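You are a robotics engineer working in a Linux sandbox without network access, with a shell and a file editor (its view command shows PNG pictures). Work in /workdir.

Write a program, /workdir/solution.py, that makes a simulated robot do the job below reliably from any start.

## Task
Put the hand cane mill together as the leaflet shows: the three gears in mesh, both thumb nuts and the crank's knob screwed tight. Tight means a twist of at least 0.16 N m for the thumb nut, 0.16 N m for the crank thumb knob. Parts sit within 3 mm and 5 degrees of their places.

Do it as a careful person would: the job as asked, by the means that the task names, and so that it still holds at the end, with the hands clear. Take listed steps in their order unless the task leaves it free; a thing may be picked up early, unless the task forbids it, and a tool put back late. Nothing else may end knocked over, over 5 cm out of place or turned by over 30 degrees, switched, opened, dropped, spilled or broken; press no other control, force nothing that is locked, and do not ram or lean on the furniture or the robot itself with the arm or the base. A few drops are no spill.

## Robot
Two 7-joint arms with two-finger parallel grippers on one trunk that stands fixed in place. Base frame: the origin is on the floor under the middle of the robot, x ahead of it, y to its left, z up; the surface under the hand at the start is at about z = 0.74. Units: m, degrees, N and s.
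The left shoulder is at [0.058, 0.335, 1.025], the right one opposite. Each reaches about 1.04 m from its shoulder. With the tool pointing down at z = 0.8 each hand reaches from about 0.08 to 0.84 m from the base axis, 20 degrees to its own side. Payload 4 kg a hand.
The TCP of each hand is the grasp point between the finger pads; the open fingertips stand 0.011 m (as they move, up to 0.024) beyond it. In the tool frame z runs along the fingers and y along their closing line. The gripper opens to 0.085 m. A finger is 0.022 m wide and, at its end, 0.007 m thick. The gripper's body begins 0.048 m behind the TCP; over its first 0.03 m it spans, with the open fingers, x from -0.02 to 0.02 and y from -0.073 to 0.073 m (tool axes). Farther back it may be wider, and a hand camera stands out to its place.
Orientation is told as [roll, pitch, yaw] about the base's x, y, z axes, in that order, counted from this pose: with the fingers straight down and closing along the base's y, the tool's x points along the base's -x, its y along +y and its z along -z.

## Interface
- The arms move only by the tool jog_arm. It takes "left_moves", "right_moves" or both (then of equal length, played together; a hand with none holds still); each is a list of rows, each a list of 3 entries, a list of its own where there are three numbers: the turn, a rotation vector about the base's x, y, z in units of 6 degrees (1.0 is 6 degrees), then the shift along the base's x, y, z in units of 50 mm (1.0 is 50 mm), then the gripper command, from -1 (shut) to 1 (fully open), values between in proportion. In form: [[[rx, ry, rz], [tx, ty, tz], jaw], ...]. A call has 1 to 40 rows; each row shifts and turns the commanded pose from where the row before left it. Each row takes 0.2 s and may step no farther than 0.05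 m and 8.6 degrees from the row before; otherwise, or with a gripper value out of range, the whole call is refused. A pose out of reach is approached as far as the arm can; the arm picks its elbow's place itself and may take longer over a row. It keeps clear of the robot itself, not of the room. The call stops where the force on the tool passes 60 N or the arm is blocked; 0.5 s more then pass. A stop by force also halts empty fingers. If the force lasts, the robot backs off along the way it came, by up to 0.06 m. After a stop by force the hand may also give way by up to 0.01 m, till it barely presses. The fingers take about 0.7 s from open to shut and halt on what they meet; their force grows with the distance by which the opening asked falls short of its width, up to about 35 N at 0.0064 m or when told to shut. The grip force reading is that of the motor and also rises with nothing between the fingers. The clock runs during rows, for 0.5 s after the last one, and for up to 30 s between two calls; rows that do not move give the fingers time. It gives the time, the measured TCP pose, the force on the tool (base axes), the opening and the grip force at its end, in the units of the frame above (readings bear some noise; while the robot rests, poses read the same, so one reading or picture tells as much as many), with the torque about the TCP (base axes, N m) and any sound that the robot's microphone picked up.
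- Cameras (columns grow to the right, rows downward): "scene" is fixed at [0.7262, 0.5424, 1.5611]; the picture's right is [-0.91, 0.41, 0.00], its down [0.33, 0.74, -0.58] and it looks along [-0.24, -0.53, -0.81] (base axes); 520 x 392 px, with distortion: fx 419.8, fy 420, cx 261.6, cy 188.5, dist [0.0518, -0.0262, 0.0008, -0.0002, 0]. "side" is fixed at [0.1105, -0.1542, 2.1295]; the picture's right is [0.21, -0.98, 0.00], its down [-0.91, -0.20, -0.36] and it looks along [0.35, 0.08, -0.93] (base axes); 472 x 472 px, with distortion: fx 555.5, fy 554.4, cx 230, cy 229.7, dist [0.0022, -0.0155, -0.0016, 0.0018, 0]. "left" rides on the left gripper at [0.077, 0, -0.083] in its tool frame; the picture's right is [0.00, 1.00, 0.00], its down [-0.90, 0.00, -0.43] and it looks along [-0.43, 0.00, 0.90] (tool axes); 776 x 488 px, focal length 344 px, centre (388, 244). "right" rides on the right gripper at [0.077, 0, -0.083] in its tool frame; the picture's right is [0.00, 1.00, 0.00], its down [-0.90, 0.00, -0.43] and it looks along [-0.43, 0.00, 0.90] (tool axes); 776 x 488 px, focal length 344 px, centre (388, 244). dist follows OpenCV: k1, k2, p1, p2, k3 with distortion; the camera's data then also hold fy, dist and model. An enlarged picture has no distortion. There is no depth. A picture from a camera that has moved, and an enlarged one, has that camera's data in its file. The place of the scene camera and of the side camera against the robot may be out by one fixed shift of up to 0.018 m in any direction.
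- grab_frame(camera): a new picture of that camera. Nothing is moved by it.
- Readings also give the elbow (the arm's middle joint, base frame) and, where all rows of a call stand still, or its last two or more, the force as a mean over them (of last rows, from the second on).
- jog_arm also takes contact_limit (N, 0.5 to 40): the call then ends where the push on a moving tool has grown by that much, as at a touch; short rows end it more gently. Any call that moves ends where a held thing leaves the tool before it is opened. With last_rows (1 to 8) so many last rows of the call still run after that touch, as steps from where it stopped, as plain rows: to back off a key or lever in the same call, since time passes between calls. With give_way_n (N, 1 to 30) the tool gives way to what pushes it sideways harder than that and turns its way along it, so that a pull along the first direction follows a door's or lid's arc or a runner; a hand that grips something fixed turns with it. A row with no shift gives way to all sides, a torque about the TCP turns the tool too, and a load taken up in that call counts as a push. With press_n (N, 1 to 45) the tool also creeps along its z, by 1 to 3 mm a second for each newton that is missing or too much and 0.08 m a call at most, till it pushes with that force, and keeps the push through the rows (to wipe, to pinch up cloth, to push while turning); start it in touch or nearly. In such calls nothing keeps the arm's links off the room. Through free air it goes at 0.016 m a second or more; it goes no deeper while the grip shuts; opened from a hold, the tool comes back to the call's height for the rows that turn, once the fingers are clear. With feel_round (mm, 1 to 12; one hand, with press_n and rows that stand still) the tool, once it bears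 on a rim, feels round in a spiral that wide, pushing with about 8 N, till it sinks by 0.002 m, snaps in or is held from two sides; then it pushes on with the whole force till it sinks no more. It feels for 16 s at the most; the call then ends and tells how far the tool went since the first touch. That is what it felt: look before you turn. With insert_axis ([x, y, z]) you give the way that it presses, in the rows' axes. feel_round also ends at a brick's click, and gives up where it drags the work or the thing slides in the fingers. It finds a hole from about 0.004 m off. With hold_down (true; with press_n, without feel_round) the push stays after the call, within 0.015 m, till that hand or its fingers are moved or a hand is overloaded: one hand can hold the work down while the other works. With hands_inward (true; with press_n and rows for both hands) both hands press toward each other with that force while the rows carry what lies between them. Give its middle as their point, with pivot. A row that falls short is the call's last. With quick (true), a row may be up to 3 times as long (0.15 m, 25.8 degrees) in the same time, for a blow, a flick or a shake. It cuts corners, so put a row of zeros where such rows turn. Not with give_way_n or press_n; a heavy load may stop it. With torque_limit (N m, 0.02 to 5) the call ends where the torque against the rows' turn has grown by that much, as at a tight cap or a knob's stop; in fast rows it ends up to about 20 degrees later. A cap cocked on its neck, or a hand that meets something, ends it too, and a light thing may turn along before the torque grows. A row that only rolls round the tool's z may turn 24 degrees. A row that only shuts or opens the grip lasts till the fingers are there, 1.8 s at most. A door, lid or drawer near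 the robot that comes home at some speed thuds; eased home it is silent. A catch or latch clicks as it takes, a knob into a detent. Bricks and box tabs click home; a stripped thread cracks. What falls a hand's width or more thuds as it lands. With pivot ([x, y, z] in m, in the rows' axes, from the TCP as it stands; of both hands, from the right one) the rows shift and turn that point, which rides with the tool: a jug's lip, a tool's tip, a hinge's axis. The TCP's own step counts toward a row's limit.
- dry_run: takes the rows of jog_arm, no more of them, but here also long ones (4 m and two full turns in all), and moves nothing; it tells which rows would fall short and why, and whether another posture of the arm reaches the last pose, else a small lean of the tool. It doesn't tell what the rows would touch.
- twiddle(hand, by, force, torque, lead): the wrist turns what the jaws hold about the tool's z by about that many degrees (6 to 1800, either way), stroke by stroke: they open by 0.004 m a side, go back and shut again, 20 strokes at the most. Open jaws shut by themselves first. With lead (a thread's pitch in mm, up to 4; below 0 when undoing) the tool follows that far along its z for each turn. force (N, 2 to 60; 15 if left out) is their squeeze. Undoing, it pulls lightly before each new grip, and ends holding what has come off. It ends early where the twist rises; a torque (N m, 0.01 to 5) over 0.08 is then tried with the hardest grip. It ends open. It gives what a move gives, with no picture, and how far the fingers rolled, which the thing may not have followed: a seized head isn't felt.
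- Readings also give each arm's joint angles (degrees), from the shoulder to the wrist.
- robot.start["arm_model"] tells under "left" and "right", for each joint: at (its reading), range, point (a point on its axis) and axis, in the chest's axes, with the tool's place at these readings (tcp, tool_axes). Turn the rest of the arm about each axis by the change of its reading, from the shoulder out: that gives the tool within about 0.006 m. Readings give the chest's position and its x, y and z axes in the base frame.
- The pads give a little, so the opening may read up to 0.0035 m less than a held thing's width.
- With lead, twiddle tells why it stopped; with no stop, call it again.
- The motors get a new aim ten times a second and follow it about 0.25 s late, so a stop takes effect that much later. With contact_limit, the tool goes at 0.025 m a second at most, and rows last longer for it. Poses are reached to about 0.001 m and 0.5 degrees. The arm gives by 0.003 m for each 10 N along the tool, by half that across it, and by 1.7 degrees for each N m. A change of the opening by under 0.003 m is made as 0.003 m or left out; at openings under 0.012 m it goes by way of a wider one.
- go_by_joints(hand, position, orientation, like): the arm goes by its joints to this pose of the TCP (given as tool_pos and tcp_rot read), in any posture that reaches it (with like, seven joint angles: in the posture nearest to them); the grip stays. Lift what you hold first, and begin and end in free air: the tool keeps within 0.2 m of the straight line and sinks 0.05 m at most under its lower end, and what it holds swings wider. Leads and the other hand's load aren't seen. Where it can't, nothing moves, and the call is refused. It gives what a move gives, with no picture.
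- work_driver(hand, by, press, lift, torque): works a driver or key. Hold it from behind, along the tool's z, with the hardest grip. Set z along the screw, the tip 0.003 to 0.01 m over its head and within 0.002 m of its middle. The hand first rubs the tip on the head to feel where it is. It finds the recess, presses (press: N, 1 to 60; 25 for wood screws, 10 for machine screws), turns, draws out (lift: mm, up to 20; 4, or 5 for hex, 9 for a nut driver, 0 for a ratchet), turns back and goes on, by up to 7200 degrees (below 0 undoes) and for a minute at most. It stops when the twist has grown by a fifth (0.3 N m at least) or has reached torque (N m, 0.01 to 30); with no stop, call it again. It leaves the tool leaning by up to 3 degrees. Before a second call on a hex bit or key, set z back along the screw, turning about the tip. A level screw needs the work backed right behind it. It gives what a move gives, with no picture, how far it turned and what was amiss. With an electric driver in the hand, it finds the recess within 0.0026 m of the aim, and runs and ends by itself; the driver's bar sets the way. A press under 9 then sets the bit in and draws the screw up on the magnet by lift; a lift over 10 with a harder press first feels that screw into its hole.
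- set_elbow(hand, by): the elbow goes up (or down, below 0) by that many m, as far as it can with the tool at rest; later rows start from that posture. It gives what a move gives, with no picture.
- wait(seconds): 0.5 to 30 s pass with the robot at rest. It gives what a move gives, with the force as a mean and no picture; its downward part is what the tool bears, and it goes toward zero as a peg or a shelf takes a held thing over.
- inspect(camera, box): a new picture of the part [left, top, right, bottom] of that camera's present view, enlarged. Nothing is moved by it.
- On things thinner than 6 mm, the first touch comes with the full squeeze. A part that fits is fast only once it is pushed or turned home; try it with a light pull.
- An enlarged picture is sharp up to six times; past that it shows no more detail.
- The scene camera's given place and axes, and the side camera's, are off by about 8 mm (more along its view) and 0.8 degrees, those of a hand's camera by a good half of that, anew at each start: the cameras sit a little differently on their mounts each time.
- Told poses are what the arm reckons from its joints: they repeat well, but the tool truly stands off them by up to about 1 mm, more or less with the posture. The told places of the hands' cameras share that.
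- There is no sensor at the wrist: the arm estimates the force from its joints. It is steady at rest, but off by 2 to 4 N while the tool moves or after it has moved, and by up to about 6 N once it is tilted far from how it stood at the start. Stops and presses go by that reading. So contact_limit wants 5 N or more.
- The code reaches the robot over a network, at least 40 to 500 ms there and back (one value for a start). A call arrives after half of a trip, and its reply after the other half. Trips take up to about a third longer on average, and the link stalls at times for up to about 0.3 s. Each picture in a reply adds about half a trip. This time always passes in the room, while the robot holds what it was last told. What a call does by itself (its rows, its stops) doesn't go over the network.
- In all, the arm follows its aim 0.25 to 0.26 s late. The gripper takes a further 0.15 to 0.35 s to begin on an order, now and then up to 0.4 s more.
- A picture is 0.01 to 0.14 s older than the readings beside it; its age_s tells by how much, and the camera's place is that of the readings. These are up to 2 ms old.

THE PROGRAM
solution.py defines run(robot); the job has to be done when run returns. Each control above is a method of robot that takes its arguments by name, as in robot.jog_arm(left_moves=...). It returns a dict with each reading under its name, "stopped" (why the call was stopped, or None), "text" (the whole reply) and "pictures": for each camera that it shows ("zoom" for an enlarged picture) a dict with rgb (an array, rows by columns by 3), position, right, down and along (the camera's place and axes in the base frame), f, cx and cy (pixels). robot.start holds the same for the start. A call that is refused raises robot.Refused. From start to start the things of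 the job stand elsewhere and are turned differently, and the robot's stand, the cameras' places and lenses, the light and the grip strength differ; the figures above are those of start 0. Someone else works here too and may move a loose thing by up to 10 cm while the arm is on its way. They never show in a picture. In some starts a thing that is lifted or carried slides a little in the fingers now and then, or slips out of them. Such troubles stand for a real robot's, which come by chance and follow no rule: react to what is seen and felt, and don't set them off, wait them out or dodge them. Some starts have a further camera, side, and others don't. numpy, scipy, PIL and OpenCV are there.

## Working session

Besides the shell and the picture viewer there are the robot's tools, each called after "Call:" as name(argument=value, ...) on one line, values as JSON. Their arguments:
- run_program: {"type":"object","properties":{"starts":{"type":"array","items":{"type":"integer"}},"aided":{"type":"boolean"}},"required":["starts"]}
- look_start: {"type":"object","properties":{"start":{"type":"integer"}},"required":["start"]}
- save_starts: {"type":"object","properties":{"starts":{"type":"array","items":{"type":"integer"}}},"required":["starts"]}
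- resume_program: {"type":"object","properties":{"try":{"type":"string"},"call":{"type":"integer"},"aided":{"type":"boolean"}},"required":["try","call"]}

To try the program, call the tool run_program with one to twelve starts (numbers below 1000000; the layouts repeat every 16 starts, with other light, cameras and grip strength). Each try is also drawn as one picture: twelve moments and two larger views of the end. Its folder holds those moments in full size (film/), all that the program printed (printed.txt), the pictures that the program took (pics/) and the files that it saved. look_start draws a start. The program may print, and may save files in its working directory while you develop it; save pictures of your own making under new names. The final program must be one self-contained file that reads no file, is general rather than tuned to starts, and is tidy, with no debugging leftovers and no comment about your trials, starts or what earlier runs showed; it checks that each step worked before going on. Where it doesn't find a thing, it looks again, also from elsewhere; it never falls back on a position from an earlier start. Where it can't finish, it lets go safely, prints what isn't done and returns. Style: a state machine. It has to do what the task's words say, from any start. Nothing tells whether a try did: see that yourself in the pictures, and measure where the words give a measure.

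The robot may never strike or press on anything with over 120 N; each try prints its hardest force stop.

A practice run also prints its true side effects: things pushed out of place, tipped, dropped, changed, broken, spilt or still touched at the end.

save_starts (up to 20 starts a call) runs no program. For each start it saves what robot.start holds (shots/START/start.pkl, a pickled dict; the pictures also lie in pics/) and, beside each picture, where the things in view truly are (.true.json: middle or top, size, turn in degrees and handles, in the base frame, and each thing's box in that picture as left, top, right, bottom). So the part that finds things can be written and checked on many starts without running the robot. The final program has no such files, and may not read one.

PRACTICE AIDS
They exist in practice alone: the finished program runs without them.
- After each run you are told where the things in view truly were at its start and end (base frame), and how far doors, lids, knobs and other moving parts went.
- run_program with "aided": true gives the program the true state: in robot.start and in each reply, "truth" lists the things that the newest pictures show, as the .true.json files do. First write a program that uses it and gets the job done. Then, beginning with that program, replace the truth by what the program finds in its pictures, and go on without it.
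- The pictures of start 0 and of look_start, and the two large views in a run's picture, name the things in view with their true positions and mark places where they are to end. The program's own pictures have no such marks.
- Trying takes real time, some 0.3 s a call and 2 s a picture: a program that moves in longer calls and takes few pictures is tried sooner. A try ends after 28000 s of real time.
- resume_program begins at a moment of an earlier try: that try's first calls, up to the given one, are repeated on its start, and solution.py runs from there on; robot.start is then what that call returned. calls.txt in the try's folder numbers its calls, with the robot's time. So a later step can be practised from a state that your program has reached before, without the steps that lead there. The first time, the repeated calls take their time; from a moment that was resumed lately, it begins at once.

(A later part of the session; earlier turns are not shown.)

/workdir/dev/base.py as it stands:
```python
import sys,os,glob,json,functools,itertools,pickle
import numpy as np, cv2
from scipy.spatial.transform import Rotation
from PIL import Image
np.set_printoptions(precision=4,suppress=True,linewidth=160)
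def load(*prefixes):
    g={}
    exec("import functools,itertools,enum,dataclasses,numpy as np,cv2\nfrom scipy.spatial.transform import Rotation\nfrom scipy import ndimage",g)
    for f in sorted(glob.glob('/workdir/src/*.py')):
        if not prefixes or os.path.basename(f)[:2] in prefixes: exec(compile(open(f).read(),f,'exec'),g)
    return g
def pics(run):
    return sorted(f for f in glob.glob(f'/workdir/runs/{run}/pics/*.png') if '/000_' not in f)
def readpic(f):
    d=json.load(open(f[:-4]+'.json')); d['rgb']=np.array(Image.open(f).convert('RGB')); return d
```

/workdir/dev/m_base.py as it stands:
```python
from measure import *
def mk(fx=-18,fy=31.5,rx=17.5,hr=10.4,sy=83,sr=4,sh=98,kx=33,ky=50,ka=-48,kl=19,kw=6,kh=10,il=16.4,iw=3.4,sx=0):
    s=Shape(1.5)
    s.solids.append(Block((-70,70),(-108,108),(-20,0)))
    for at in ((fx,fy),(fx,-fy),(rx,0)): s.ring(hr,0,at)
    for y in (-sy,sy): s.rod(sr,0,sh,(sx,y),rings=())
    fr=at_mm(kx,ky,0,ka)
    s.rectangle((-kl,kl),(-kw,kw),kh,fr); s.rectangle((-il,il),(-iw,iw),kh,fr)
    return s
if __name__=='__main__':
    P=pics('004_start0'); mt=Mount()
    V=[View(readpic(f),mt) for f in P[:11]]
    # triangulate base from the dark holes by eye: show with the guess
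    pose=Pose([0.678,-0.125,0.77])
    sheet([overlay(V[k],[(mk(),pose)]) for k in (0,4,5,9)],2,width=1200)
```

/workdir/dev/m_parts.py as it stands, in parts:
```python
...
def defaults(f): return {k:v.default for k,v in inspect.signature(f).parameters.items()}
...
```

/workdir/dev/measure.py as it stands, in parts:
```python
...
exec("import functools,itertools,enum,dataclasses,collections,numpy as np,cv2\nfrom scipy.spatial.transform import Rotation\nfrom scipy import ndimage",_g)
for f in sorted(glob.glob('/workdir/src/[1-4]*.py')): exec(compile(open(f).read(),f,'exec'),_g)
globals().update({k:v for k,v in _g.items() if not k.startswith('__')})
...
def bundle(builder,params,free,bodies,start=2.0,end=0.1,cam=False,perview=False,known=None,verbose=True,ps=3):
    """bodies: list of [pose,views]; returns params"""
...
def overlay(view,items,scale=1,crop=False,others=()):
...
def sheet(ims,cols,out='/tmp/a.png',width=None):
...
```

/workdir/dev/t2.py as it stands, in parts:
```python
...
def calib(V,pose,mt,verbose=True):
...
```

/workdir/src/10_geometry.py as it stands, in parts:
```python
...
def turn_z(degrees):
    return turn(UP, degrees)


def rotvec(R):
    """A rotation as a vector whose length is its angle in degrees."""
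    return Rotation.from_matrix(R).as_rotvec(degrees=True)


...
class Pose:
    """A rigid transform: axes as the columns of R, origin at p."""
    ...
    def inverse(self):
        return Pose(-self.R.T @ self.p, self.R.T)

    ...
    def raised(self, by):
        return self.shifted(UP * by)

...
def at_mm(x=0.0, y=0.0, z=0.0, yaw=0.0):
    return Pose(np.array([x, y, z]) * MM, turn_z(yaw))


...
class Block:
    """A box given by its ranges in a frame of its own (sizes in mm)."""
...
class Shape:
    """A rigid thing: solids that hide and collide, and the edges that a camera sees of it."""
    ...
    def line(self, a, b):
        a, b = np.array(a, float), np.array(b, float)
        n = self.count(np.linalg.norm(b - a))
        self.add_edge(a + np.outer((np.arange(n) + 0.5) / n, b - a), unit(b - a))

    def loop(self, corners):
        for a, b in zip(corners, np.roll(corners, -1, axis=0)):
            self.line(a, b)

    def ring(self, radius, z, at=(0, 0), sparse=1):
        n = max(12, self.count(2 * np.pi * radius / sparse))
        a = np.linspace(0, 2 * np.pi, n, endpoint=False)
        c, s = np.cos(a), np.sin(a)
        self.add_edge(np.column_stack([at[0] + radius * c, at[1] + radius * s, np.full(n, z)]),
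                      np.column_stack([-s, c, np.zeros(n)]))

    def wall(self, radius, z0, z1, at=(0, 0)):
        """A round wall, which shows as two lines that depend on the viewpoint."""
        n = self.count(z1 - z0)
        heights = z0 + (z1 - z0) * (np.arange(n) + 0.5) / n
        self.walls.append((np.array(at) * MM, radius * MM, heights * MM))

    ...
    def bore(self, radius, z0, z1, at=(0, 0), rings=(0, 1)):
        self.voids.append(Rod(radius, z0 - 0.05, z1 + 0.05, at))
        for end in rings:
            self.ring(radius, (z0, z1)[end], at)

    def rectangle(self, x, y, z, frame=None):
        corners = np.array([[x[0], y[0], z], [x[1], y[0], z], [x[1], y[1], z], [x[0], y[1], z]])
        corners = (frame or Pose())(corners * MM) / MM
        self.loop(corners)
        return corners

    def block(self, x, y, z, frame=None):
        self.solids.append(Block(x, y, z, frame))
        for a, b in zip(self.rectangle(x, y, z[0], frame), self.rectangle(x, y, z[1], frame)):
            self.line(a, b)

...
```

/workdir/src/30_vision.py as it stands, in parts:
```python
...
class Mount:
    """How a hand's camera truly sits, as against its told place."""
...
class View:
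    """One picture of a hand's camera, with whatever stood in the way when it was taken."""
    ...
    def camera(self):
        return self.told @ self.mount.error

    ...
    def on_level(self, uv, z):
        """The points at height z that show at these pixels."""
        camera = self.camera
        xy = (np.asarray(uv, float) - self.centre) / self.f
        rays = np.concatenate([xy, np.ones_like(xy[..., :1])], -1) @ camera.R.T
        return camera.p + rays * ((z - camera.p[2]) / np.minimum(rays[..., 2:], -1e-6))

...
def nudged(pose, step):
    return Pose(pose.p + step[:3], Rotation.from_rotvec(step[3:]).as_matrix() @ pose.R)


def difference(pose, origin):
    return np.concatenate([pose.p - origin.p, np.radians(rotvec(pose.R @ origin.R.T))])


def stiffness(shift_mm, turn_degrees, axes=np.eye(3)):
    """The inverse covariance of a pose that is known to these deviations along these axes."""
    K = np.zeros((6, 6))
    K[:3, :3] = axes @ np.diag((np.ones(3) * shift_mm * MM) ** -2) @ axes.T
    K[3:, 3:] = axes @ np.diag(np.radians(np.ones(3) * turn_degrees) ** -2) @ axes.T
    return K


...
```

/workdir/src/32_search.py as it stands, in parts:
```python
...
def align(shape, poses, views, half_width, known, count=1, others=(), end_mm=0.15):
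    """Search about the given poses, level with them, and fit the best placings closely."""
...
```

View /tmp/b.png

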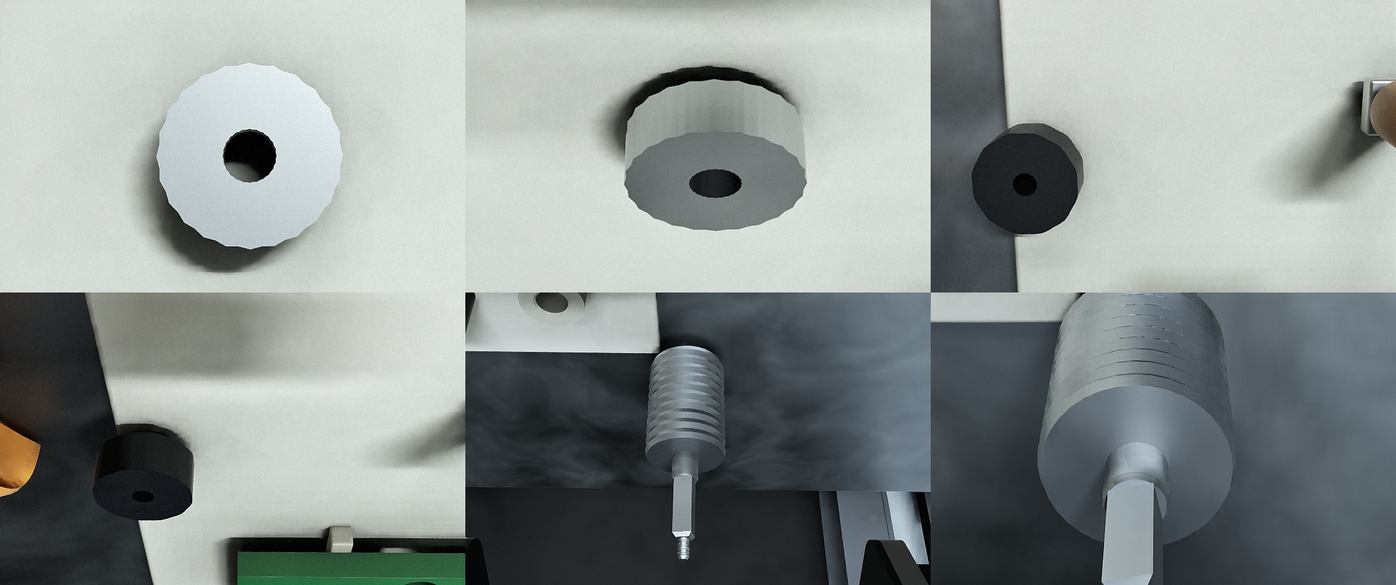

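View /tmp/a.png

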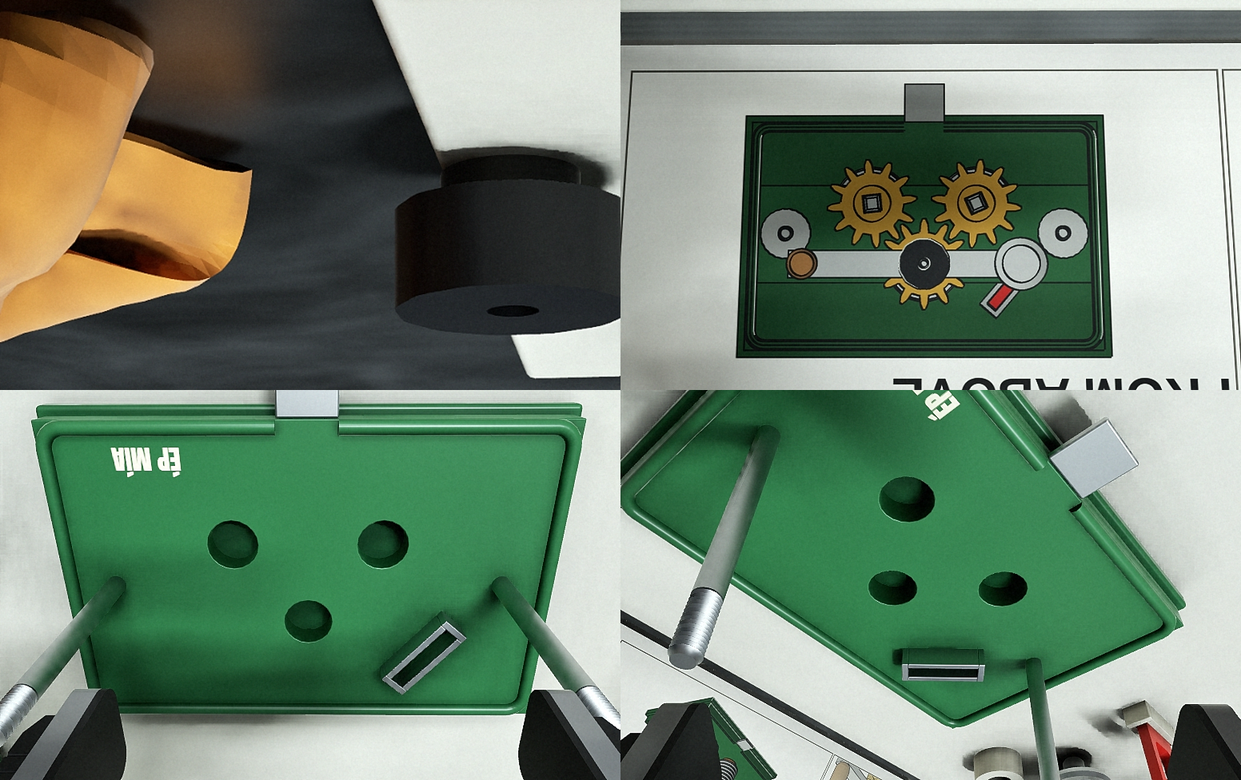

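```bash
cd /workdir/dev; cat > t5.py <<'EOF'
from m_parts import *
M=pickle.load(open('mounts.pkl','rb')); mr=Mount(); mr.error=Pose(*M['004_start0']); ml=Mount()
P=pics('003_start0'); V=[View(readpic(f),mr if k<14 else ml) for k,f in enumerate(P)]
P4=pics('004_start0'); V4=[View(readpic(f),mr) for f in P4[:17]]
ims=[]
def go(b,free,pose,vs,p={},start=2.5,known=None,show=(0,1),sc=1):
    print('==',b.__name__)
    p={**defaults(b),**p}; B=[[pose,vs]]
    bundle(b,p,[],B,start=start,end=0.5,perview=True,verbose=False,known=known)
    p=bundle(b,p,free.split(),B,start=1.2,end=0.08,perview=True,known=known)
    for k in show: ims.append(overlay(B[0][1][k],[(b(**p),B[0][0])],sc,True))
K=stiffness((5,5,.3),(0.3,0.3,10))
c=V[12].on_level([(1025-931)/.6,185/.6],0.748+.019); print(c)
go(knob,'R h z r b',Pose([c[0],c[1],.748]),[V[12],V[13],V4[16]],known=K,show=(0,1,2),p=dict(h=19,z=5,r=9.5))
def full(hx=70,hy=108,z=0,sh=98,tr=3,zt=78,bx=70,by=108,bz=-14):
    s=Shape(1.5)
    s.solids.append(Block((-68,68),(-106,106),(-20,0)))
    for at in ((-18,31),(-18,-31),(18,0)): s.ring(10.35,0,at)
    for y in (-82,82): s.rod(4,0,sh-1,(0,y),rings=()); s.ring(tr,sh,(0,y))
    s.rectangle((-hx,hx),(-hy,hy),z)
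    return s
go(full,'hx hy z sh tr',Pose([.678,-.13,.77]),V4[:11],known=stiffness(2,.3),start=1.5,show=(0,5,9),sc=.7)
sheet(ims,3,width=1500)
EOF
python3 t5.py
```

```text
[ 0.6879 -0.5248  0.767 ]
== knob
R=15.14(0.03) h=20.58(0.07) z=7.06(0.06) r=6.71(0.13) b=3.38(0.02)
support [0.72 0.71 0.64]
pose [ 687.1561 -523.5443  748.8451] yaw 0.92 tilt 0.99
== full
hx=70.25(0.03) hy=109.02(0.05) z=-2.73(0.17) sh=95.87(0.28) tr=2.72(0.10)
support [0.5  0.48 0.48 0.33 0.32 0.2  0.26 0.27 0.47 0.46 0.44]
pose [ 679.5953 -130.9505  770.4211] yaw 0.75 tilt 0.72
```

View /tmp/a.png

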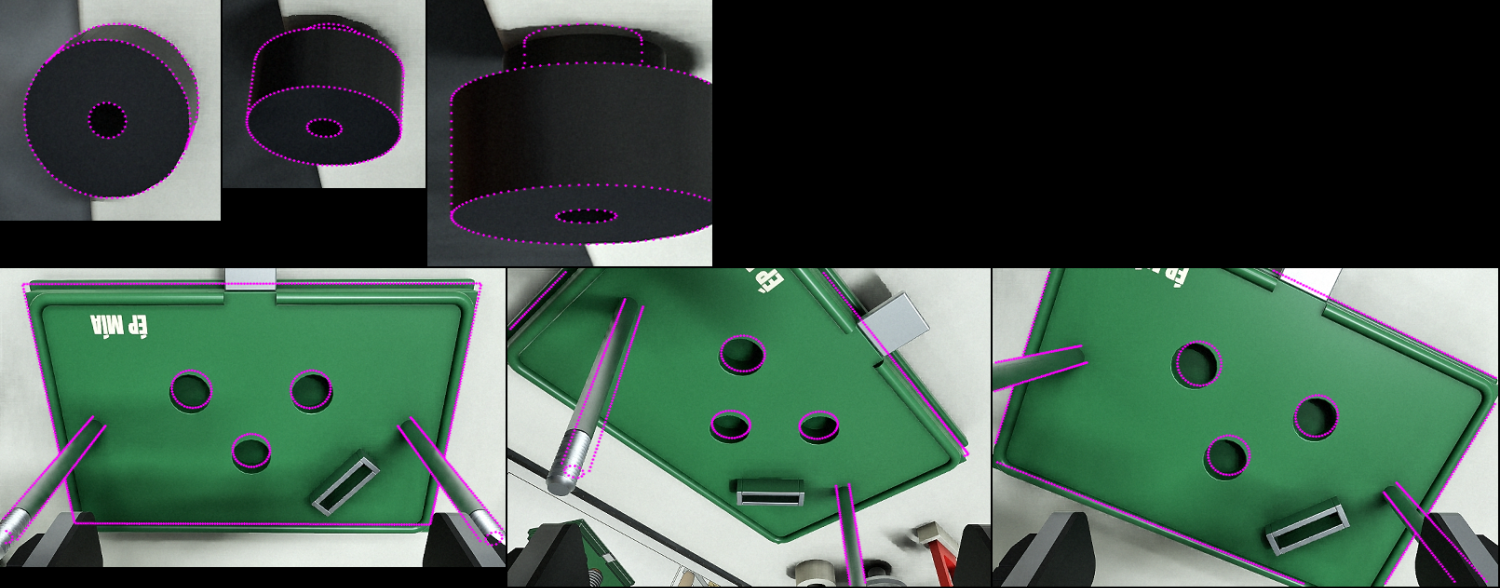

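```bash
cd /workdir/dev; cat > t5.py <<'EOF'
from m_parts import *
import t2
mr=Mount(); ml=Mount()
P4=pics('004_start0'); V4=[View(readpic(f),mr) for f in P4[:17]]
b0=t2.calib(V4[:11],Pose([0.678,-0.13,0.77]),mr)
P=pics('003_start0'); V=[View(readpic(f),mr if k<14 else ml) for k,f in enumerate(P)]
ims=[]
def go(b,free,pose,vs,p={},start=2.5,known=None,show=(0,1),sc=1,pre=True,s2=1.2):
    print('==',b.__name__)
    p={**defaults(b),**p}; B=[[pose,vs]]
    if pre: bundle(b,p,[],B,start=start,end=0.5,perview=True,verbose=False,known=known)
    p=bundle(b,p,free.split(),B,start=s2,end=0.08,perview=pre,known=known)
    for k in show: ims.append(overlay(B[0][1][k],[(b(**p),B[0][0])],sc,True))
K=stiffness((5,5,.05),(0.05,0.05,10))
go(knob,'R h z r b',Pose([.687,-.5235,.748]),[V[12],V[13],V4[16]],known=K,show=(2,),p=dict(h=20,z=7,r=8.5,R=15.1))
def full(hx=70,hy=108,z=0,sh=100,tr=3,zt=80,ix=63,iy=101):
    s=Shape(1.5)
    s.solids.append(Block((-68,68),(-106,106),(-20,0)))
    for y in (-82,82): s.rod(4,0,sh-1,(0,y),rings=()); s.ring(tr,sh,(0,y)); s.ring(4.02,zt,(0,y))
    s.rectangle((-hx,hx),(-hy,hy),z)
    return s
go(full,'hx hy z sh tr zt',b0,V4[:11],known=stiffness(.01,.01),pre=False,s2=2,show=(0,5,9,3,7),sc=.7)
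sheet(ims,3,width=1500)
EOF
python3 t5.py
```

```text
sup [0.48 0.7  0.69 0.83 0.47 0.46 0.78 0.52 0.55 0.65 0.46]
 mount [-4.5324  1.4726  1.2073] [-0.4204  0.1969 -0.7021] base [ 679.8655 -131.3021  777.0676] 0.97
 rms [1.0962 1.0143 1.9289 0.6848 1.0554 0.6485]
== knob
R=15.18(0.02) h=21.12(0.06) z=7.58(0.06) r=7.89(0.09) b=3.40(0.02)
support [0.73 0.65 0.46]
pose [ 686.7696 -523.3814  748.0816] yaw -1.79 tilt 0.31
== full
hx=68.89(0.02) hy=104.19(0.02) z=0.41(0.03) sh=98.75(0.11) tr=0.50(0.10) zt=76.44(0.10)
support [0.24 0.27 0.27 0.31 0.29 0.19 0.33 0.38 0.32 0.32 0.27]
pose [ 679.8481 -131.3123  777.0675] yaw 0.99 tilt 0.02
```

```bash
cd /workdir/dev; cp mounts.pkl mounts_old.pkl; python3 t2.py; python3 -c "
import pickle; print(pickle.load(open('mounts_old.pkl','rb')))"
```

```text
sup [0.48 0.7  0.69 0.83 0.47 0.46 0.78 0.52 0.55 0.65 0.46]
 mount [-4.5324  1.4726  1.2073] [-0.4204  0.1969 -0.7021] base [ 679.8655 -131.3021  777.0676] 0.97
 rms [1.0962 1.0143 1.9289 0.6848 1.0554 0.6485]
hr=10.40(0.01) sr=3.98(0.01) kx=30.78(0.05) ky=49.88(0.03) ka=-40.83(0.08) kl=19.43(0.03) kw=6.32(0.02) kh=10.22(0.07) il=16.49(0.04) iw=3.44(0.02)
support [0.8  0.8  0.81 0.75 0.74 0.81 0.57 0.51 0.71 0.72 0.79]
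pose [ 679.1021 -131.8     776.9892] yaw 0.89 tilt 0.56
sup [0.81 0.81 0.8  0.83 0.79 0.8  0.79 0.77 0.74 0.74 0.78]
 mount [-0.0495 -2.6052 -2.134 ] [ 0.2811  0.2802 -0.1768] base [ 677.0191 -128.9318  769.5626] 0.11
 rms [0.1101 0.2507 0.2974 0.1174 0.1179 0.0516]
hr=10.29(0.01) sr=4.00(0.01) kx=31.07(0.04) ky=50.03(0.03) ka=-40.90(0.08) kl=19.59(0.03) kw=6.44(0.02) kh=9.94(0.06) il=16.39(0.05) iw=3.29(0.02)
support [0.8  0.81 0.8  0.81 0.79 0.8  0.77 0.77 0.74 0.72 0.78]
pose [ 677.0203 -128.9618  769.5561] yaw 0.13 tilt 0.06
sup [0.79 0.79 0.79 0.82 0.75 0.75 0.74 0.73 0.73 0.72 0.74]
 mount [-4.1763 -0.0344 -0.271 ] [-0.1292  0.1439 -0.0948] base [ 678.7945 -130.4697  769.5251] -0.05
 rms [0.0968 0.1392 0.2213 0.105  0.1199 0.0564]
hr=10.26(0.01) sr=3.97(0.01) kx=31.02(0.05) ky=50.00(0.03) ka=-40.92(0.08) kl=19.62(0.03) kw=6.46(0.02) kh=9.97(0.06) il=16.33(0.05) iw=3.24(0.02)
support [0.79 0.81 0.8  0.79 0.77 0.76 0.74 0.75 0.73 0.71 0.75]
pose [ 678.7704 -130.4628  769.577 ] yaw -0.04 tilt 0.01
{'004_start0': (array([-0.00453237,  0.00147262,  0.00120731]), array([[ 0.99991901,  0.01224141,  0.00348164],
       [-0.01226662,  0.999898  ,  0.00731539],
       [-0.00339173, -0.0073575 ,  0.99996718]])), '004_start16': (array([-4.95381251e-05, -2.60516783e-03, -2.13404679e-03]), array([[ 0.99998327,  0.0030985 ,  0.00488362],
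       [-0.00307451,  0.9999832 , -0.00491306],
       [-0.00489876,  0.00489796,  0.99997601]])), '004_start32': (array([-4.17628667e-03, -3.43621171e-05, -2.70982490e-04]), array([[ 0.99999548,  0.00165215,  0.00251321],
       [-0.00165781,  0.99999609,  0.00225365],
       [-0.00250947, -0.00225781,  0.9999943 ]]))}
```

```bash
cd /workdir/dev; cat > t5.py <<'EOF'
from m_parts import *
import t2
mr=Mount(); ml=Mount()
P4=pics('004_start16'); V4=[View(readpic(f),mr) for f in P4[:17]]
b0=t2.calib(V4[:11],Pose([0.678,-0.13,0.77]),mr)
ims=[]
def go(b,free,pose,vs,p={},start=2.5,known=None,show=(0,1),sc=1,pre=True,s2=1.2):
    print('==',b.__name__)
    p={**defaults(b),**p}; B=[[pose,vs]]
    if pre: bundle(b,p,[],B,start=start,end=0.5,perview=True,verbose=False,known=known)
    p=bundle(b,p,free.split(),B,start=s2,end=0.08,perview=pre,known=known)
    for k in show: ims.append(overlay(B[0][1][k],[(b(**p),B[0][0])],sc,True))
def full(hx=70,hy=108,z=0,sh=100,tr=2,zt=80,ix=63,iy=101):
    s=Shape(1.5)
    s.solids.append(Block((-68,68),(-106,106),(-20,0)))
    for y in (-82,82): s.rod(4,0,sh-2,(0,y),rings=()); s.ring(tr,sh,(0,y)); s.ring(4.02,zt,(0,y))
    s.rectangle((-hx,hx),(-hy,hy),z)
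    return s
go(full,'hx hy z sh tr zt',b0,V4[:11],known=stiffness(.01,.01),pre=False,s2=2,show=(0,5,9,3),sc=1)
sheet(ims,2,width=1500)
EOF
python3 t5.py
```

```text
sup [0.81 0.81 0.8  0.83 0.79 0.8  0.79 0.77 0.74 0.74 0.78]
 mount [-0.0495 -2.6052 -2.134 ] [ 0.2811  0.2802 -0.1768] base [ 677.0191 -128.9318  769.5626] 0.11
 rms [0.1101 0.2507 0.2974 0.1174 0.1179 0.0516]
== full
hx=68.25(0.01) hy=104.04(0.02) z=0.44(0.03) sh=98.18(0.08) tr=2.99(0.05) zt=78.96(0.10)
support [0.49 0.68 0.62 0.63 0.53 0.28 0.45 0.49 0.57 0.54 0.6 ]
pose [ 677.0208 -128.9353  769.5625] yaw 0.10 tilt 0.01
```

View /tmp/a.png

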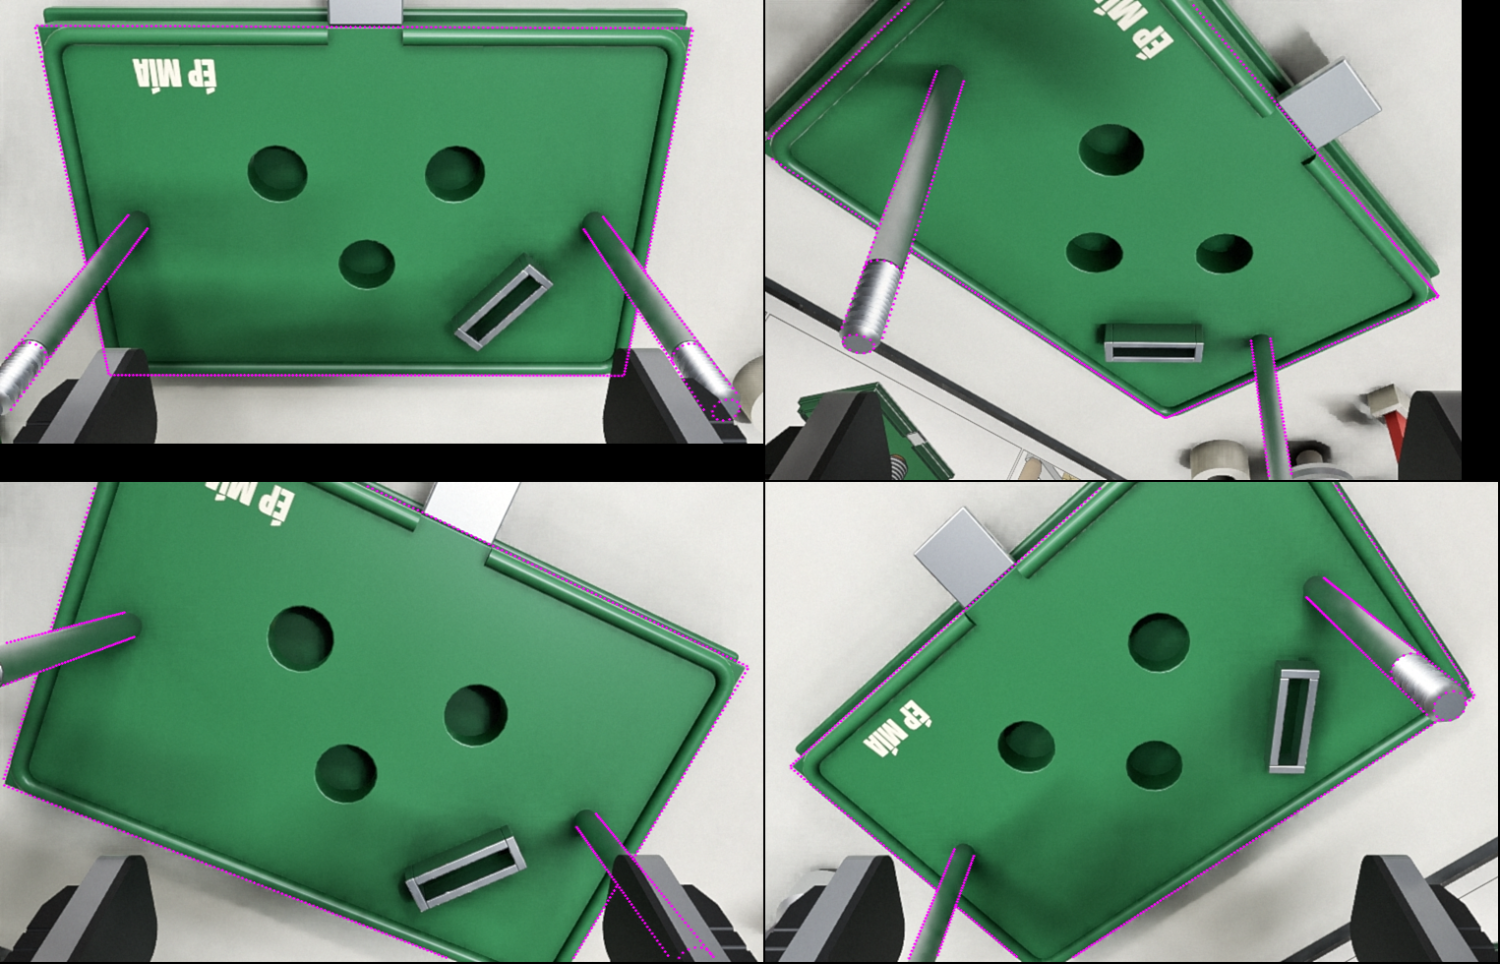

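```bash
cd /workdir
cat > src/00_header.py <<'EOF'
"""Assembles the hand cane mill in the order of its leaflet."""

import collections
import enum
import functools
import itertools

import cv2
import numpy as np
from scipy.optimize import least_squares
from scipy.spatial.transform import Rotation


EOF
cat > src/20_shapes.py <<'EOF'
# ---------------------------------------------------------------- the mill's parts (sizes in mm)

HOLES = ((-18, -31), (-18, 31), (18, 0))
STUDS = ((0, -82), (0, 82))
SLOT = at_mm(31, 50, 0, -40.9)


def base_shape():
    s = Shape(1.5)
    s.solids += [Block((-68, 68), (-104, 104), (-22, 0)), Block((-90, -68), (-12, 12), (-22, 0)),
                 Block((-19.6, 19.6), (-6.45, 6.45), (0, 10), SLOT)]
    s.spacing = 3
    s.rectangle((-68.2, 68.2), (-104.1, 104.1), 0.4)
    s.spacing = 1.2
    for at in HOLES:
        s.ring(10.3, 0, at)
    for at in STUDS:
        s.rod(4, 0, 97, at, rings=())
        s.ring(3, 98, at)
    s.rectangle((-19.6, 19.6), (-6.45, 6.45), 10, SLOT)
    s.rectangle((-16.35, 16.35), (-3.28, 3.28), 10, SLOT)
    return s


def guide_shape():
    s = Shape(1.0)
    s.block((-16, 16), (-3, 3), (0, 62))
    s.voids.append(Block((-10.5, 10.5), (-3.1, 3.1), (21.3, 46.3)))
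    for y in (-3, 3):
        for x in (-10.5, 10.5):
            s.line((x, y, 25), (x, y, 42.5))
        for z in (21.3, 46.3):
            s.line((-6.5, y, z), (6.5, y, z))
    return s


def bush_shape():
    s = Shape(1.0)
    s.rod(14, 11.5, 19.5)
    s.rod(10, 1, 11.5, rings=(0,))
    s.solids.append(Rod(9, 0, 1))
    s.bore(7.37, 0, 18.5)
    s.bore(8.36, 18.5, 19.5, rings=(1,))
    return s


def roller_shape(square_top, tip_top=None):
    s = Shape(1.2)
    s.rod(7, 2, 16, rings=(0,))
    s.ring(5.6, 0)
    s.solids += [Rod(5.6, 0, 2), Rod(20.8, 16, 76)]
    for z in (16, 76):
        s.ring(21, z)
    s.spacing = 3
    for z in range(19, 76, 6):
        s.ring(22, z, sparse=1.5)
    s.wall(21.5, 16, 76)
    s.spacing = 1.2
    s.rod(7, 76, 90)
    s.block((-4.95, 4.95), (-4.95, 4.95), (90, square_top - 2))
    s.solids.append(Block((-3.4, 3.4), (-3.4, 3.4), (square_top - 2, square_top)))
    s.rectangle((-3.4, 3.4), (-3.4, 3.4), square_top)
    if tip_top:
        s.rod(3, square_top, tip_top - 0.7, rings=(1,))
    return s


def sleeve_shape():
    s = Shape(1.0)
    s.rod(9, 0, 70)
    s.bore(4.55, 0, 70)
    return s


def bridge_shape():
    s = Shape(2.0)
    s.block((-29, 29), (-98, 98), (0, 10))
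    s.spacing = 1.2
    for at in HOLES:
        s.bore(7.7, 0, 10, at)
    for at in STUDS:
        s.bore(4.7, 0, 10, at)
    return s


def thumb_shape(radius, collar_radius, collar_top, top, bore):
    s = Shape(1.0)
    s.rod(radius, collar_top, top)
    s.rod(collar_radius, 0, collar_top, rings=(0,))
    s.bore(bore, 0, top)
    return s


def gear_shape():
    s = Shape(1.0)
    s.rod(11, 10, 22)
    s.solids.append(Rod(19, 0, 10))
    s.voids.append(Block((-5.3, 5.3), (-5.3, 5.3), (-0.05, 22.05)))
    profile = np.array([(18.8, -2.7), (23.7, -2.27), (27, -0.93), (27, 0.93), (23.7, 2.27), (18.8, 2.7)])
    for yaw in range(0, 180, 30):
        s.solids.append(Block((-26.5, 26.5), (-1.6, 1.6), (0, 10), at_mm(yaw=yaw)))
    for z in (0, 10):
        tooth = np.column_stack([profile, np.full(len(profile), z)])
        s.loop(np.vstack([tooth @ turn_z(yaw).T for yaw in range(0, 360, 30)]))
    for z in (0, 22):
        s.rectangle((-5.3, 5.3), (-5.3, 5.3), z)
    return s


def crank_shape():
    s = Shape(1.2)
    s.rod(12, 0, 12)
    s.rectangle((-5.27, 5.27), (-5.27, 5.27), 12)
    s.voids.append(Block((-5.27, 5.27), (-5.27, 5.27), (-0.05, 12.05)))
    s.solids.append(Block((-8, 8), (-81, 57), (4, 10.7)))
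    for x, z in itertools.product((-8, 8), (4, 10.7)):
        s.line((x, -81, z), (x, -10, z))
        s.line((x, 10, z), (x, 43, z))
    s.rod(9, 14, 53, (0, -72.3), rings=())
    s.solids.append(Rod(7, 10, 56, (0, -72.3)))
    s.ring(7, 56, (0, -72.3))
    s.rod(15.5, 6, 21.3, (0, 57.4))
    s.solids.append(Rod(11, 21.3, 26.4, (0, 57.4)))
    s.ring(11, 26.4, (0, 57.4))
    return s


BASE = base_shape()


EOF
cat > src/34_calibration.py <<'EOF'
# ---------------------------------------------------------------- calibrating a camera on the base

def sight_base(view, guess, half_width=12 * MM):
    """The base as this one view has it, whatever the camera's error."""
    heights = [guess.raised(z * MM) for z in (0, -3, 3, -6, 6, -9, 9, -12, 12)]
    return align(BASE, heights, [view], half_width, stiffness(8, 1.5), count=4)


def solve_mount(mount, sightings, guess):
    """Set the camera's error so that all views agree about the base, and return the base."""
    relative = [(view.told, view.camera.inverse() @ pose) for view, pose in sightings]
    noise = np.repeat([0.4 * MM, np.radians(0.12)], 3)
    spread = np.repeat([5 * MM, np.radians(0.6)], 3)

    def unpack(x):
        return nudged(Pose(), x[:6]), Pose(x[6:9], turn_z(x[9]))

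    def misses(x):
        error, base = unpack(x)
        gaps = [difference(told @ error @ seen, base) / noise for told, seen in relative]
        return np.concatenate(gaps + [x[:6] / spread])

    start = np.concatenate([np.zeros(6), guess.p, [guess.yaw]])
    best = least_squares(misses, start, loss="soft_l1", x_scale="jac")
    mount.error, base = unpack(best.x)
    return base, np.sqrt(np.mean(best.fun[:-6] ** 2))


EOF
cat > dev/t6.py <<'EOF'
from measure import *
import time
out={}
for n in (1,2,3,6,7,9,11,12,13,14):
    run=f'005_start{n}'; P=pics(run); T=pickle.load(open(f'/workdir/runs/{run}/truth.pkl','rb'))
    g=[t for t in T if t['name']=='cane guide'][0]['centre']; guess=Pose([g[0]+.01,g[1]-.2,.77])
    for h,idx in (('right',range(9,13)),('left',range(19,22))):
        t=time.time(); mt=Mount(); V=[View(readpic(P[k]),mt) for k in idx]
        F=[sight_base(v,guess) for v in V]
        b,r=solve_mount(mt,[(v,f.pose) for v,f in zip(V,F)],guess)
        print(n,h,np.round([f.support for f in F],2),'mount',np.round(mt.error.p*1000,1),np.round(rotvec(mt.error.R),2),'base',np.round((b.p-guess.p)*1000,1),round(b.yaw,2),'rms %.2f'%r,'%.1fs'%(time.time()-t))
        out[n,h]=(mt.error.p,mt.error.R,b.p,b.R)
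pickle.dump(out,open('cal005.pkl','wb'))
EOF
cd dev; sed -i 's/exec("import functools,itertools,enum,dataclasses,collections,numpy as np,cv2\\nfrom scipy.spatial.transform import Rotation\\nfrom scipy import ndimage",_g)/pass/; s#/workdir/src/\[1-4\]\*.py#/workdir/src/[0-4]*.py#' measure.py; head -8 measure.py; python3 t6.py
```

```text
import collections,builtins
from base import *
import base
_g={}
pass
for f in sorted(glob.glob('/workdir/src/[0-4]*.py')): exec(compile(open(f).read(),f,'exec'),_g)
globals().update({k:v for k,v in _g.items() if not k.startswith('__')})
_orig=Shape.count
1 right [0.7  0.63 0.61 0.71] mount [-0.7 -2.9 -2. ] [ 0.82  0.09 -0.12] base [ 0.9  1.5 -2.1] 0.14 rms 0.71 0.6s
1 left [0.65 0.69 0.63] mount [-0.4 -0.2  8.9] [ 0.47  0.09 -0.36] base [-0.4 -0.2 -5.8] -0.13 rms 1.11 0.4s
2 right [0.7  0.64 0.6  0.71] mount [ 2.5 -1.2  6.7] [-0.17 -0.07  0.02] base [-0.1  1.4 -1.1] 0.4 rms 0.52 0.5s
2 left [0.68 0.74 0.63] mount [ 3.1 -0.6  4.5] [ 0.59  0.21 -0.13] base [ 0.6  1.1 -4.1] 0.34 rms 0.67 0.4s
3 right [0.69 0.61 0.57 0.71] mount [ 4.7 -3.5  1.1] [-0.6   0.22  0.01] base [ 1.4  1.2 -2.4] 0.28 rms 1.02 0.5s
3 left [0.7  0.73 0.67] mount [ 0.4 -1.2  0.7] [ 0.66 -0.18 -0.58] base [ 0.1 -0.3 -3.2] 0.3 rms 0.58 0.4s
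6 right [0.67 0.61 0.55 0.67] mount [-1.1  1.4  4.5] [-0.51 -0.34 -0.43] base [0.9 2.1 0.2] 0.28 rms 0.76 0.6s
6 left [0.69 0.74 0.66] mount [-0.4  2.1  3.6] [0.37 0.36 0.21] base [ 1.   0.4 -0.2] 0.26 rms 0.68 0.4s
7 right [0.68 0.59 0.56 0.67] mount [-0.6 -1.8 -6.9] [-0.19 -0.16 -0.17] base [ 0.9 -0.8 -1.9] 0.16 rms 0.74 0.5s
7 left [0.67 0.71 0.64] mount [-2.2 -2.8 -9. ] [ 0.86 -0.25 -0.66] base [  0.7  -0.4 -10.4] 0.02 rms 0.40 0.4s
9 right [0.69 0.63 0.58 0.73] mount [0.  1.  5.3] [-0.38 -0.11 -0.11] base [1.3 1.2 0.2] -0.11 rms 0.72 0.5s
9 left [0.69 0.76 0.66] mount [1.  0.2 3.1] [ 0.44 -0.21 -0.44] base [1.5 1.9 1.6] 0.37 rms 0.58 0.4s
11 right [0.73 0.66 0.65 0.72] mount [ 1.4  0.1 -1.2] [ 0.03 -0.13 -0.57] base [-1.1  1.3 -1.3] 0.2 rms 0.45 0.5s
11 left [0.69 0.73 0.67] mount [ 3.8 -2.4 -0.1] [ 0.36  0.31 -0.27] base [0.4 1.6 1.2] 0.05 rms 0.60 0.4s
12 right [0.76 0.67 0.62 0.73] mount [-1.4  1.7 -7.6] [ 0.31  0.23 -0.21] base [-1.6 -0.2 -1. ] 0.02 rms 0.49 0.6s
12 left [0.73 0.75 0.7 ] mount [-1.2  4.4  8.2] [ 0.31 -0.02 -0.08] base [-1.   1.2 -3.5] 0.11 rms 0.56 0.4s
13 right [0.75 0.67 0.65 0.78] mount [-0.4 -1.7 11.2] [ 0.06  0.47 -0.14] base [ 1.3 -1.  -0.3] 0.08 rms 0.53 0.5s
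13 left [0.73 0.76 0.7 ] mount [-1.3  2.5  7.8] [ 0.3  -0.15 -0.4 ] base [-0.3  0.2 -2.5] 0.3 rms 0.73 0.4s
14 right [0.76 0.65 0.63 0.75] mount [ 3.5  1.7 -7.8] [-0.03  0.05 -0.04] base [-1.4  0.7 -1.1] 0.03 rms 0.58 0.6s
14 left [0.71 0.72 0.68] mount [ 1.1 -3.  -1.7] [0.44 0.25 0.12] base [-0.  -0.2 -5.7] 0.28 rms 0.67 0.4s
```

```bash
cd /workdir/dev; cat > t7.py <<'EOF'
from measure import *
ims=[]
for n in (16,32):
    P=pics(f'004_start{n}')
    for k,box in ((12,(130,270,646,488)),(13,(200,250,576,488))):
        im=readpic(P[k])['rgb'][box[1]:box[3],box[0]:box[2]]
        im=(255*(im/255.)**0.6).astype(np.uint8)
        ims.append(cv2.resize(im,None,fx=1.7,fy=1.7,interpolation=cv2.INTER_CUBIC))
sheet(ims,2)
EOF
python3 t7.py
```

```text
(no output)
```

View /tmp/a.png

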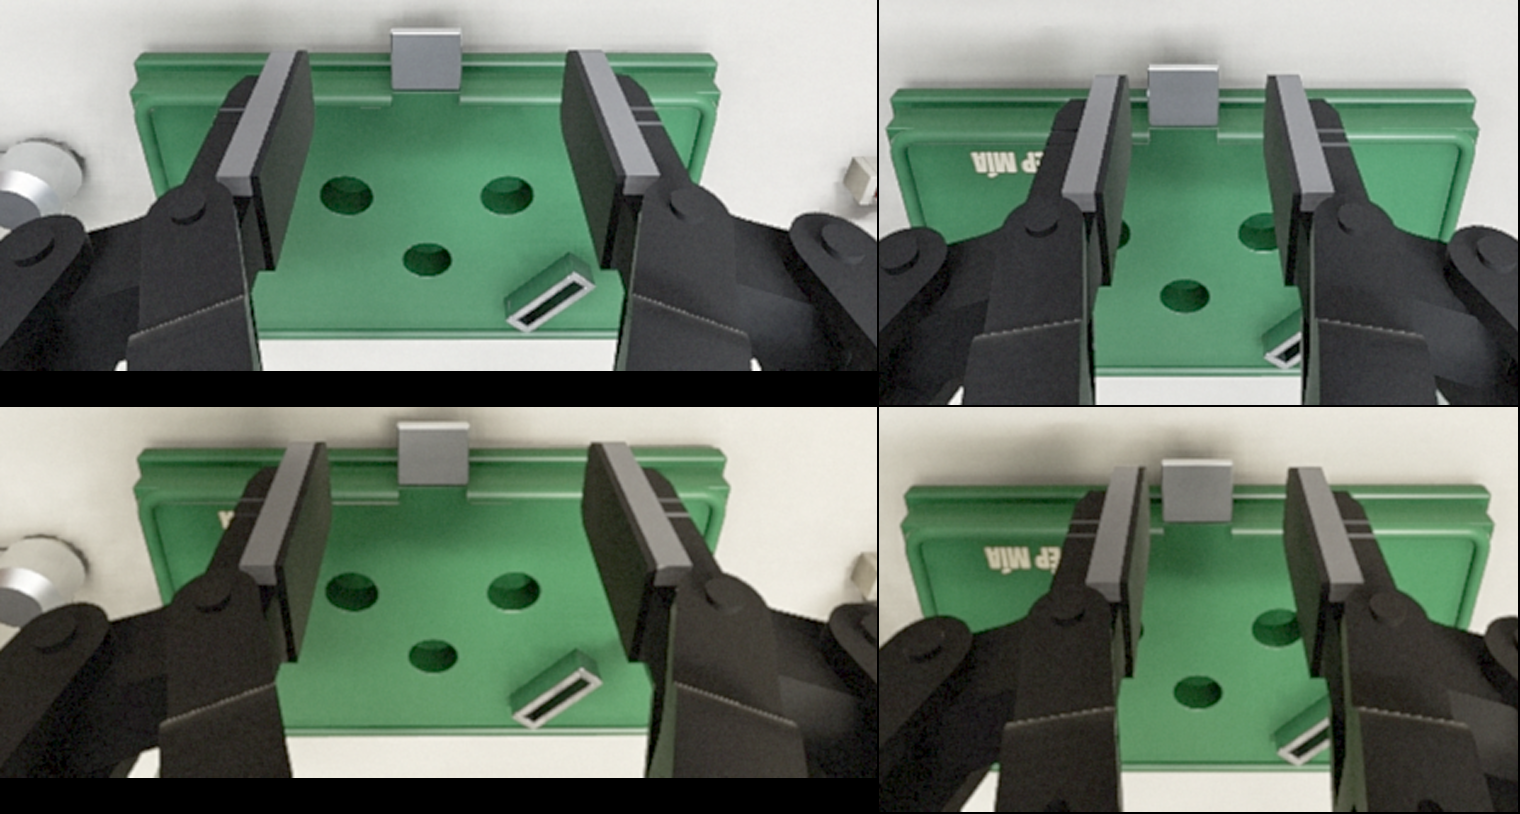

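```bash
cd /workdir; python3 - <<'EOF'
import pickle,numpy as np
np.set_printoptions(precision=4,suppress=True)
s=pickle.load(open('shots/0/start.pkl','rb'))
print(s.keys())
for h in ('left','right'):
    m=s['arm_model'][h]
    print(h, type(m), m.keys() if isinstance(m,dict) else '')
    for k,v in m.items():
        if isinstance(v,list) and isinstance(v[0],dict):
            for j in v: print('  ',j)
        else: print(k,v)
EOF
ls runs/005_start1; head -20 runs/005_start1/calls.txt; grep -n "gripper_width\|camera" -c runs/005_start1/printed.txt
```

```text
dict_keys(['stopped', 'text', 't', 'left_tool_pos', 'left_tcp_rot', 'left_ft_force', 'left_moment', 'left_gripper_width', 'left_grip_force', 'left_joint angles', 'left_elbow', 'right_tool_pos', 'right_tcp_rot', 'right_ft_force', 'right_moment', 'right_gripper_width', 'right_grip_force', 'right_joint angles', 'right_elbow', 'chest position', 'chest axes', 'pictures', 'arm_model'])
left <class 'dict'> dict_keys(['at', 'range', 'point', 'axis', 'slides', 'tcp', 'tool_axes'])
at [-22.92, 32.56, -65.49, 77.9, 29.35, 87.52, 140.0]
range [[-175.0, 175.0], [-126.0, 126.0], [-175.0, 175.0], [2.0, 145.0], [-175.0, 175.0], [-117.0, 117.0], [-175.0, 175.0]]
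point [[0.06, 0.33, -0.1284], [0.0579, 0.3349, 0.0], [0.1597, 0.3849, 0.1773], [0.2605, 0.4247, 0.3577], [0.4166, 0.2864, 0.3522], [0.4975, 0.2183, 0.3478], [0.4976, 0.218, 0.1803]]
axis [[0.0, 0.0, -1.0], [-0.3894, 0.9211, 0.0], [0.4957, 0.2096, 0.8428], [0.5447, 0.6808, -0.4897], [0.7653, -0.6423, -0.0416], [0.6429, 0.766, 0.0], [0.0013, -0.001, -1.0]]
slides [False, False, False, False, False, False, False]
tcp [0.4978, 0.2178, 0.0383]
tool_axes [[-1.0, 0.0002, -0.0013], [0.0002, 1.0, -0.001], [0.0013, -0.001, -1.0]]
right <class 'dict'> dict_keys(['at', 'range', 'point', 'axis', 'slides', 'tcp', 'tool_axes'])
at [-17.56, 30.67, -51.96, 85.59, 24.52, 75.68, 143.39]
range [[-175.0, 175.0], [-126.0, 126.0], [-175.0, 175.0], [2.0, 145.0], [-175.0, 175.0], [-117.0, 117.0], [-175.0, 175.0]]
point [[0.06, -0.33, -0.1284], [0.0584, -0.3351, 0.0], [0.1588, -0.3736, 0.181], [0.2581, -0.4009, 0.3645], [0.4174, -0.2755, 0.3155], [0.4997, -0.2142, 0.2893], [0.4997, -0.2141, 0.1219]]
axis [[0.0, 0.0, 1.0], [0.3017, 0.9534, 0.0], [-0.4863, 0.1539, -0.8601], [-0.4599, 0.7919, 0.4017], [-0.7782, -0.5774, 0.2472], [-0.596, 0.803, -0.0005], [-0.0004, 0.0004, 1.0]]
slides [False, False, False, False, False, False, False]
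tcp [0.4997, -0.2142, -0.0202]
tool_axes [[-1.0, 0.0004, -0.0004], [0.0004, 1.0, -0.0004], [0.0004, -0.0004, -1.0]]
calls.txt
film
film.png
pics
printed.txt
solution.py
truth.pkl
1 1.9 s jog_arm
2 4.8 s jog_arm
3 5.5 s jog_arm
4 5.6 s grab_frame
5 7.1 s jog_arm
6 7.2 s grab_frame
7 9.3 s jog_arm
8 9.3 s grab_frame
9 11.1 s jog_arm
10 11.2 s grab_frame
11 12.7 s jog_arm
12 12.8 s grab_frame
13 14.4 s jog_arm
14 14.4 s grab_frame
15 16.5 s jog_arm
16 16.5 s grab_frame
17 18.3 s jog_arm
18 18.3 s grab_frame
19 19.8 s jog_arm
20 19.8 s grab_frame
0
```

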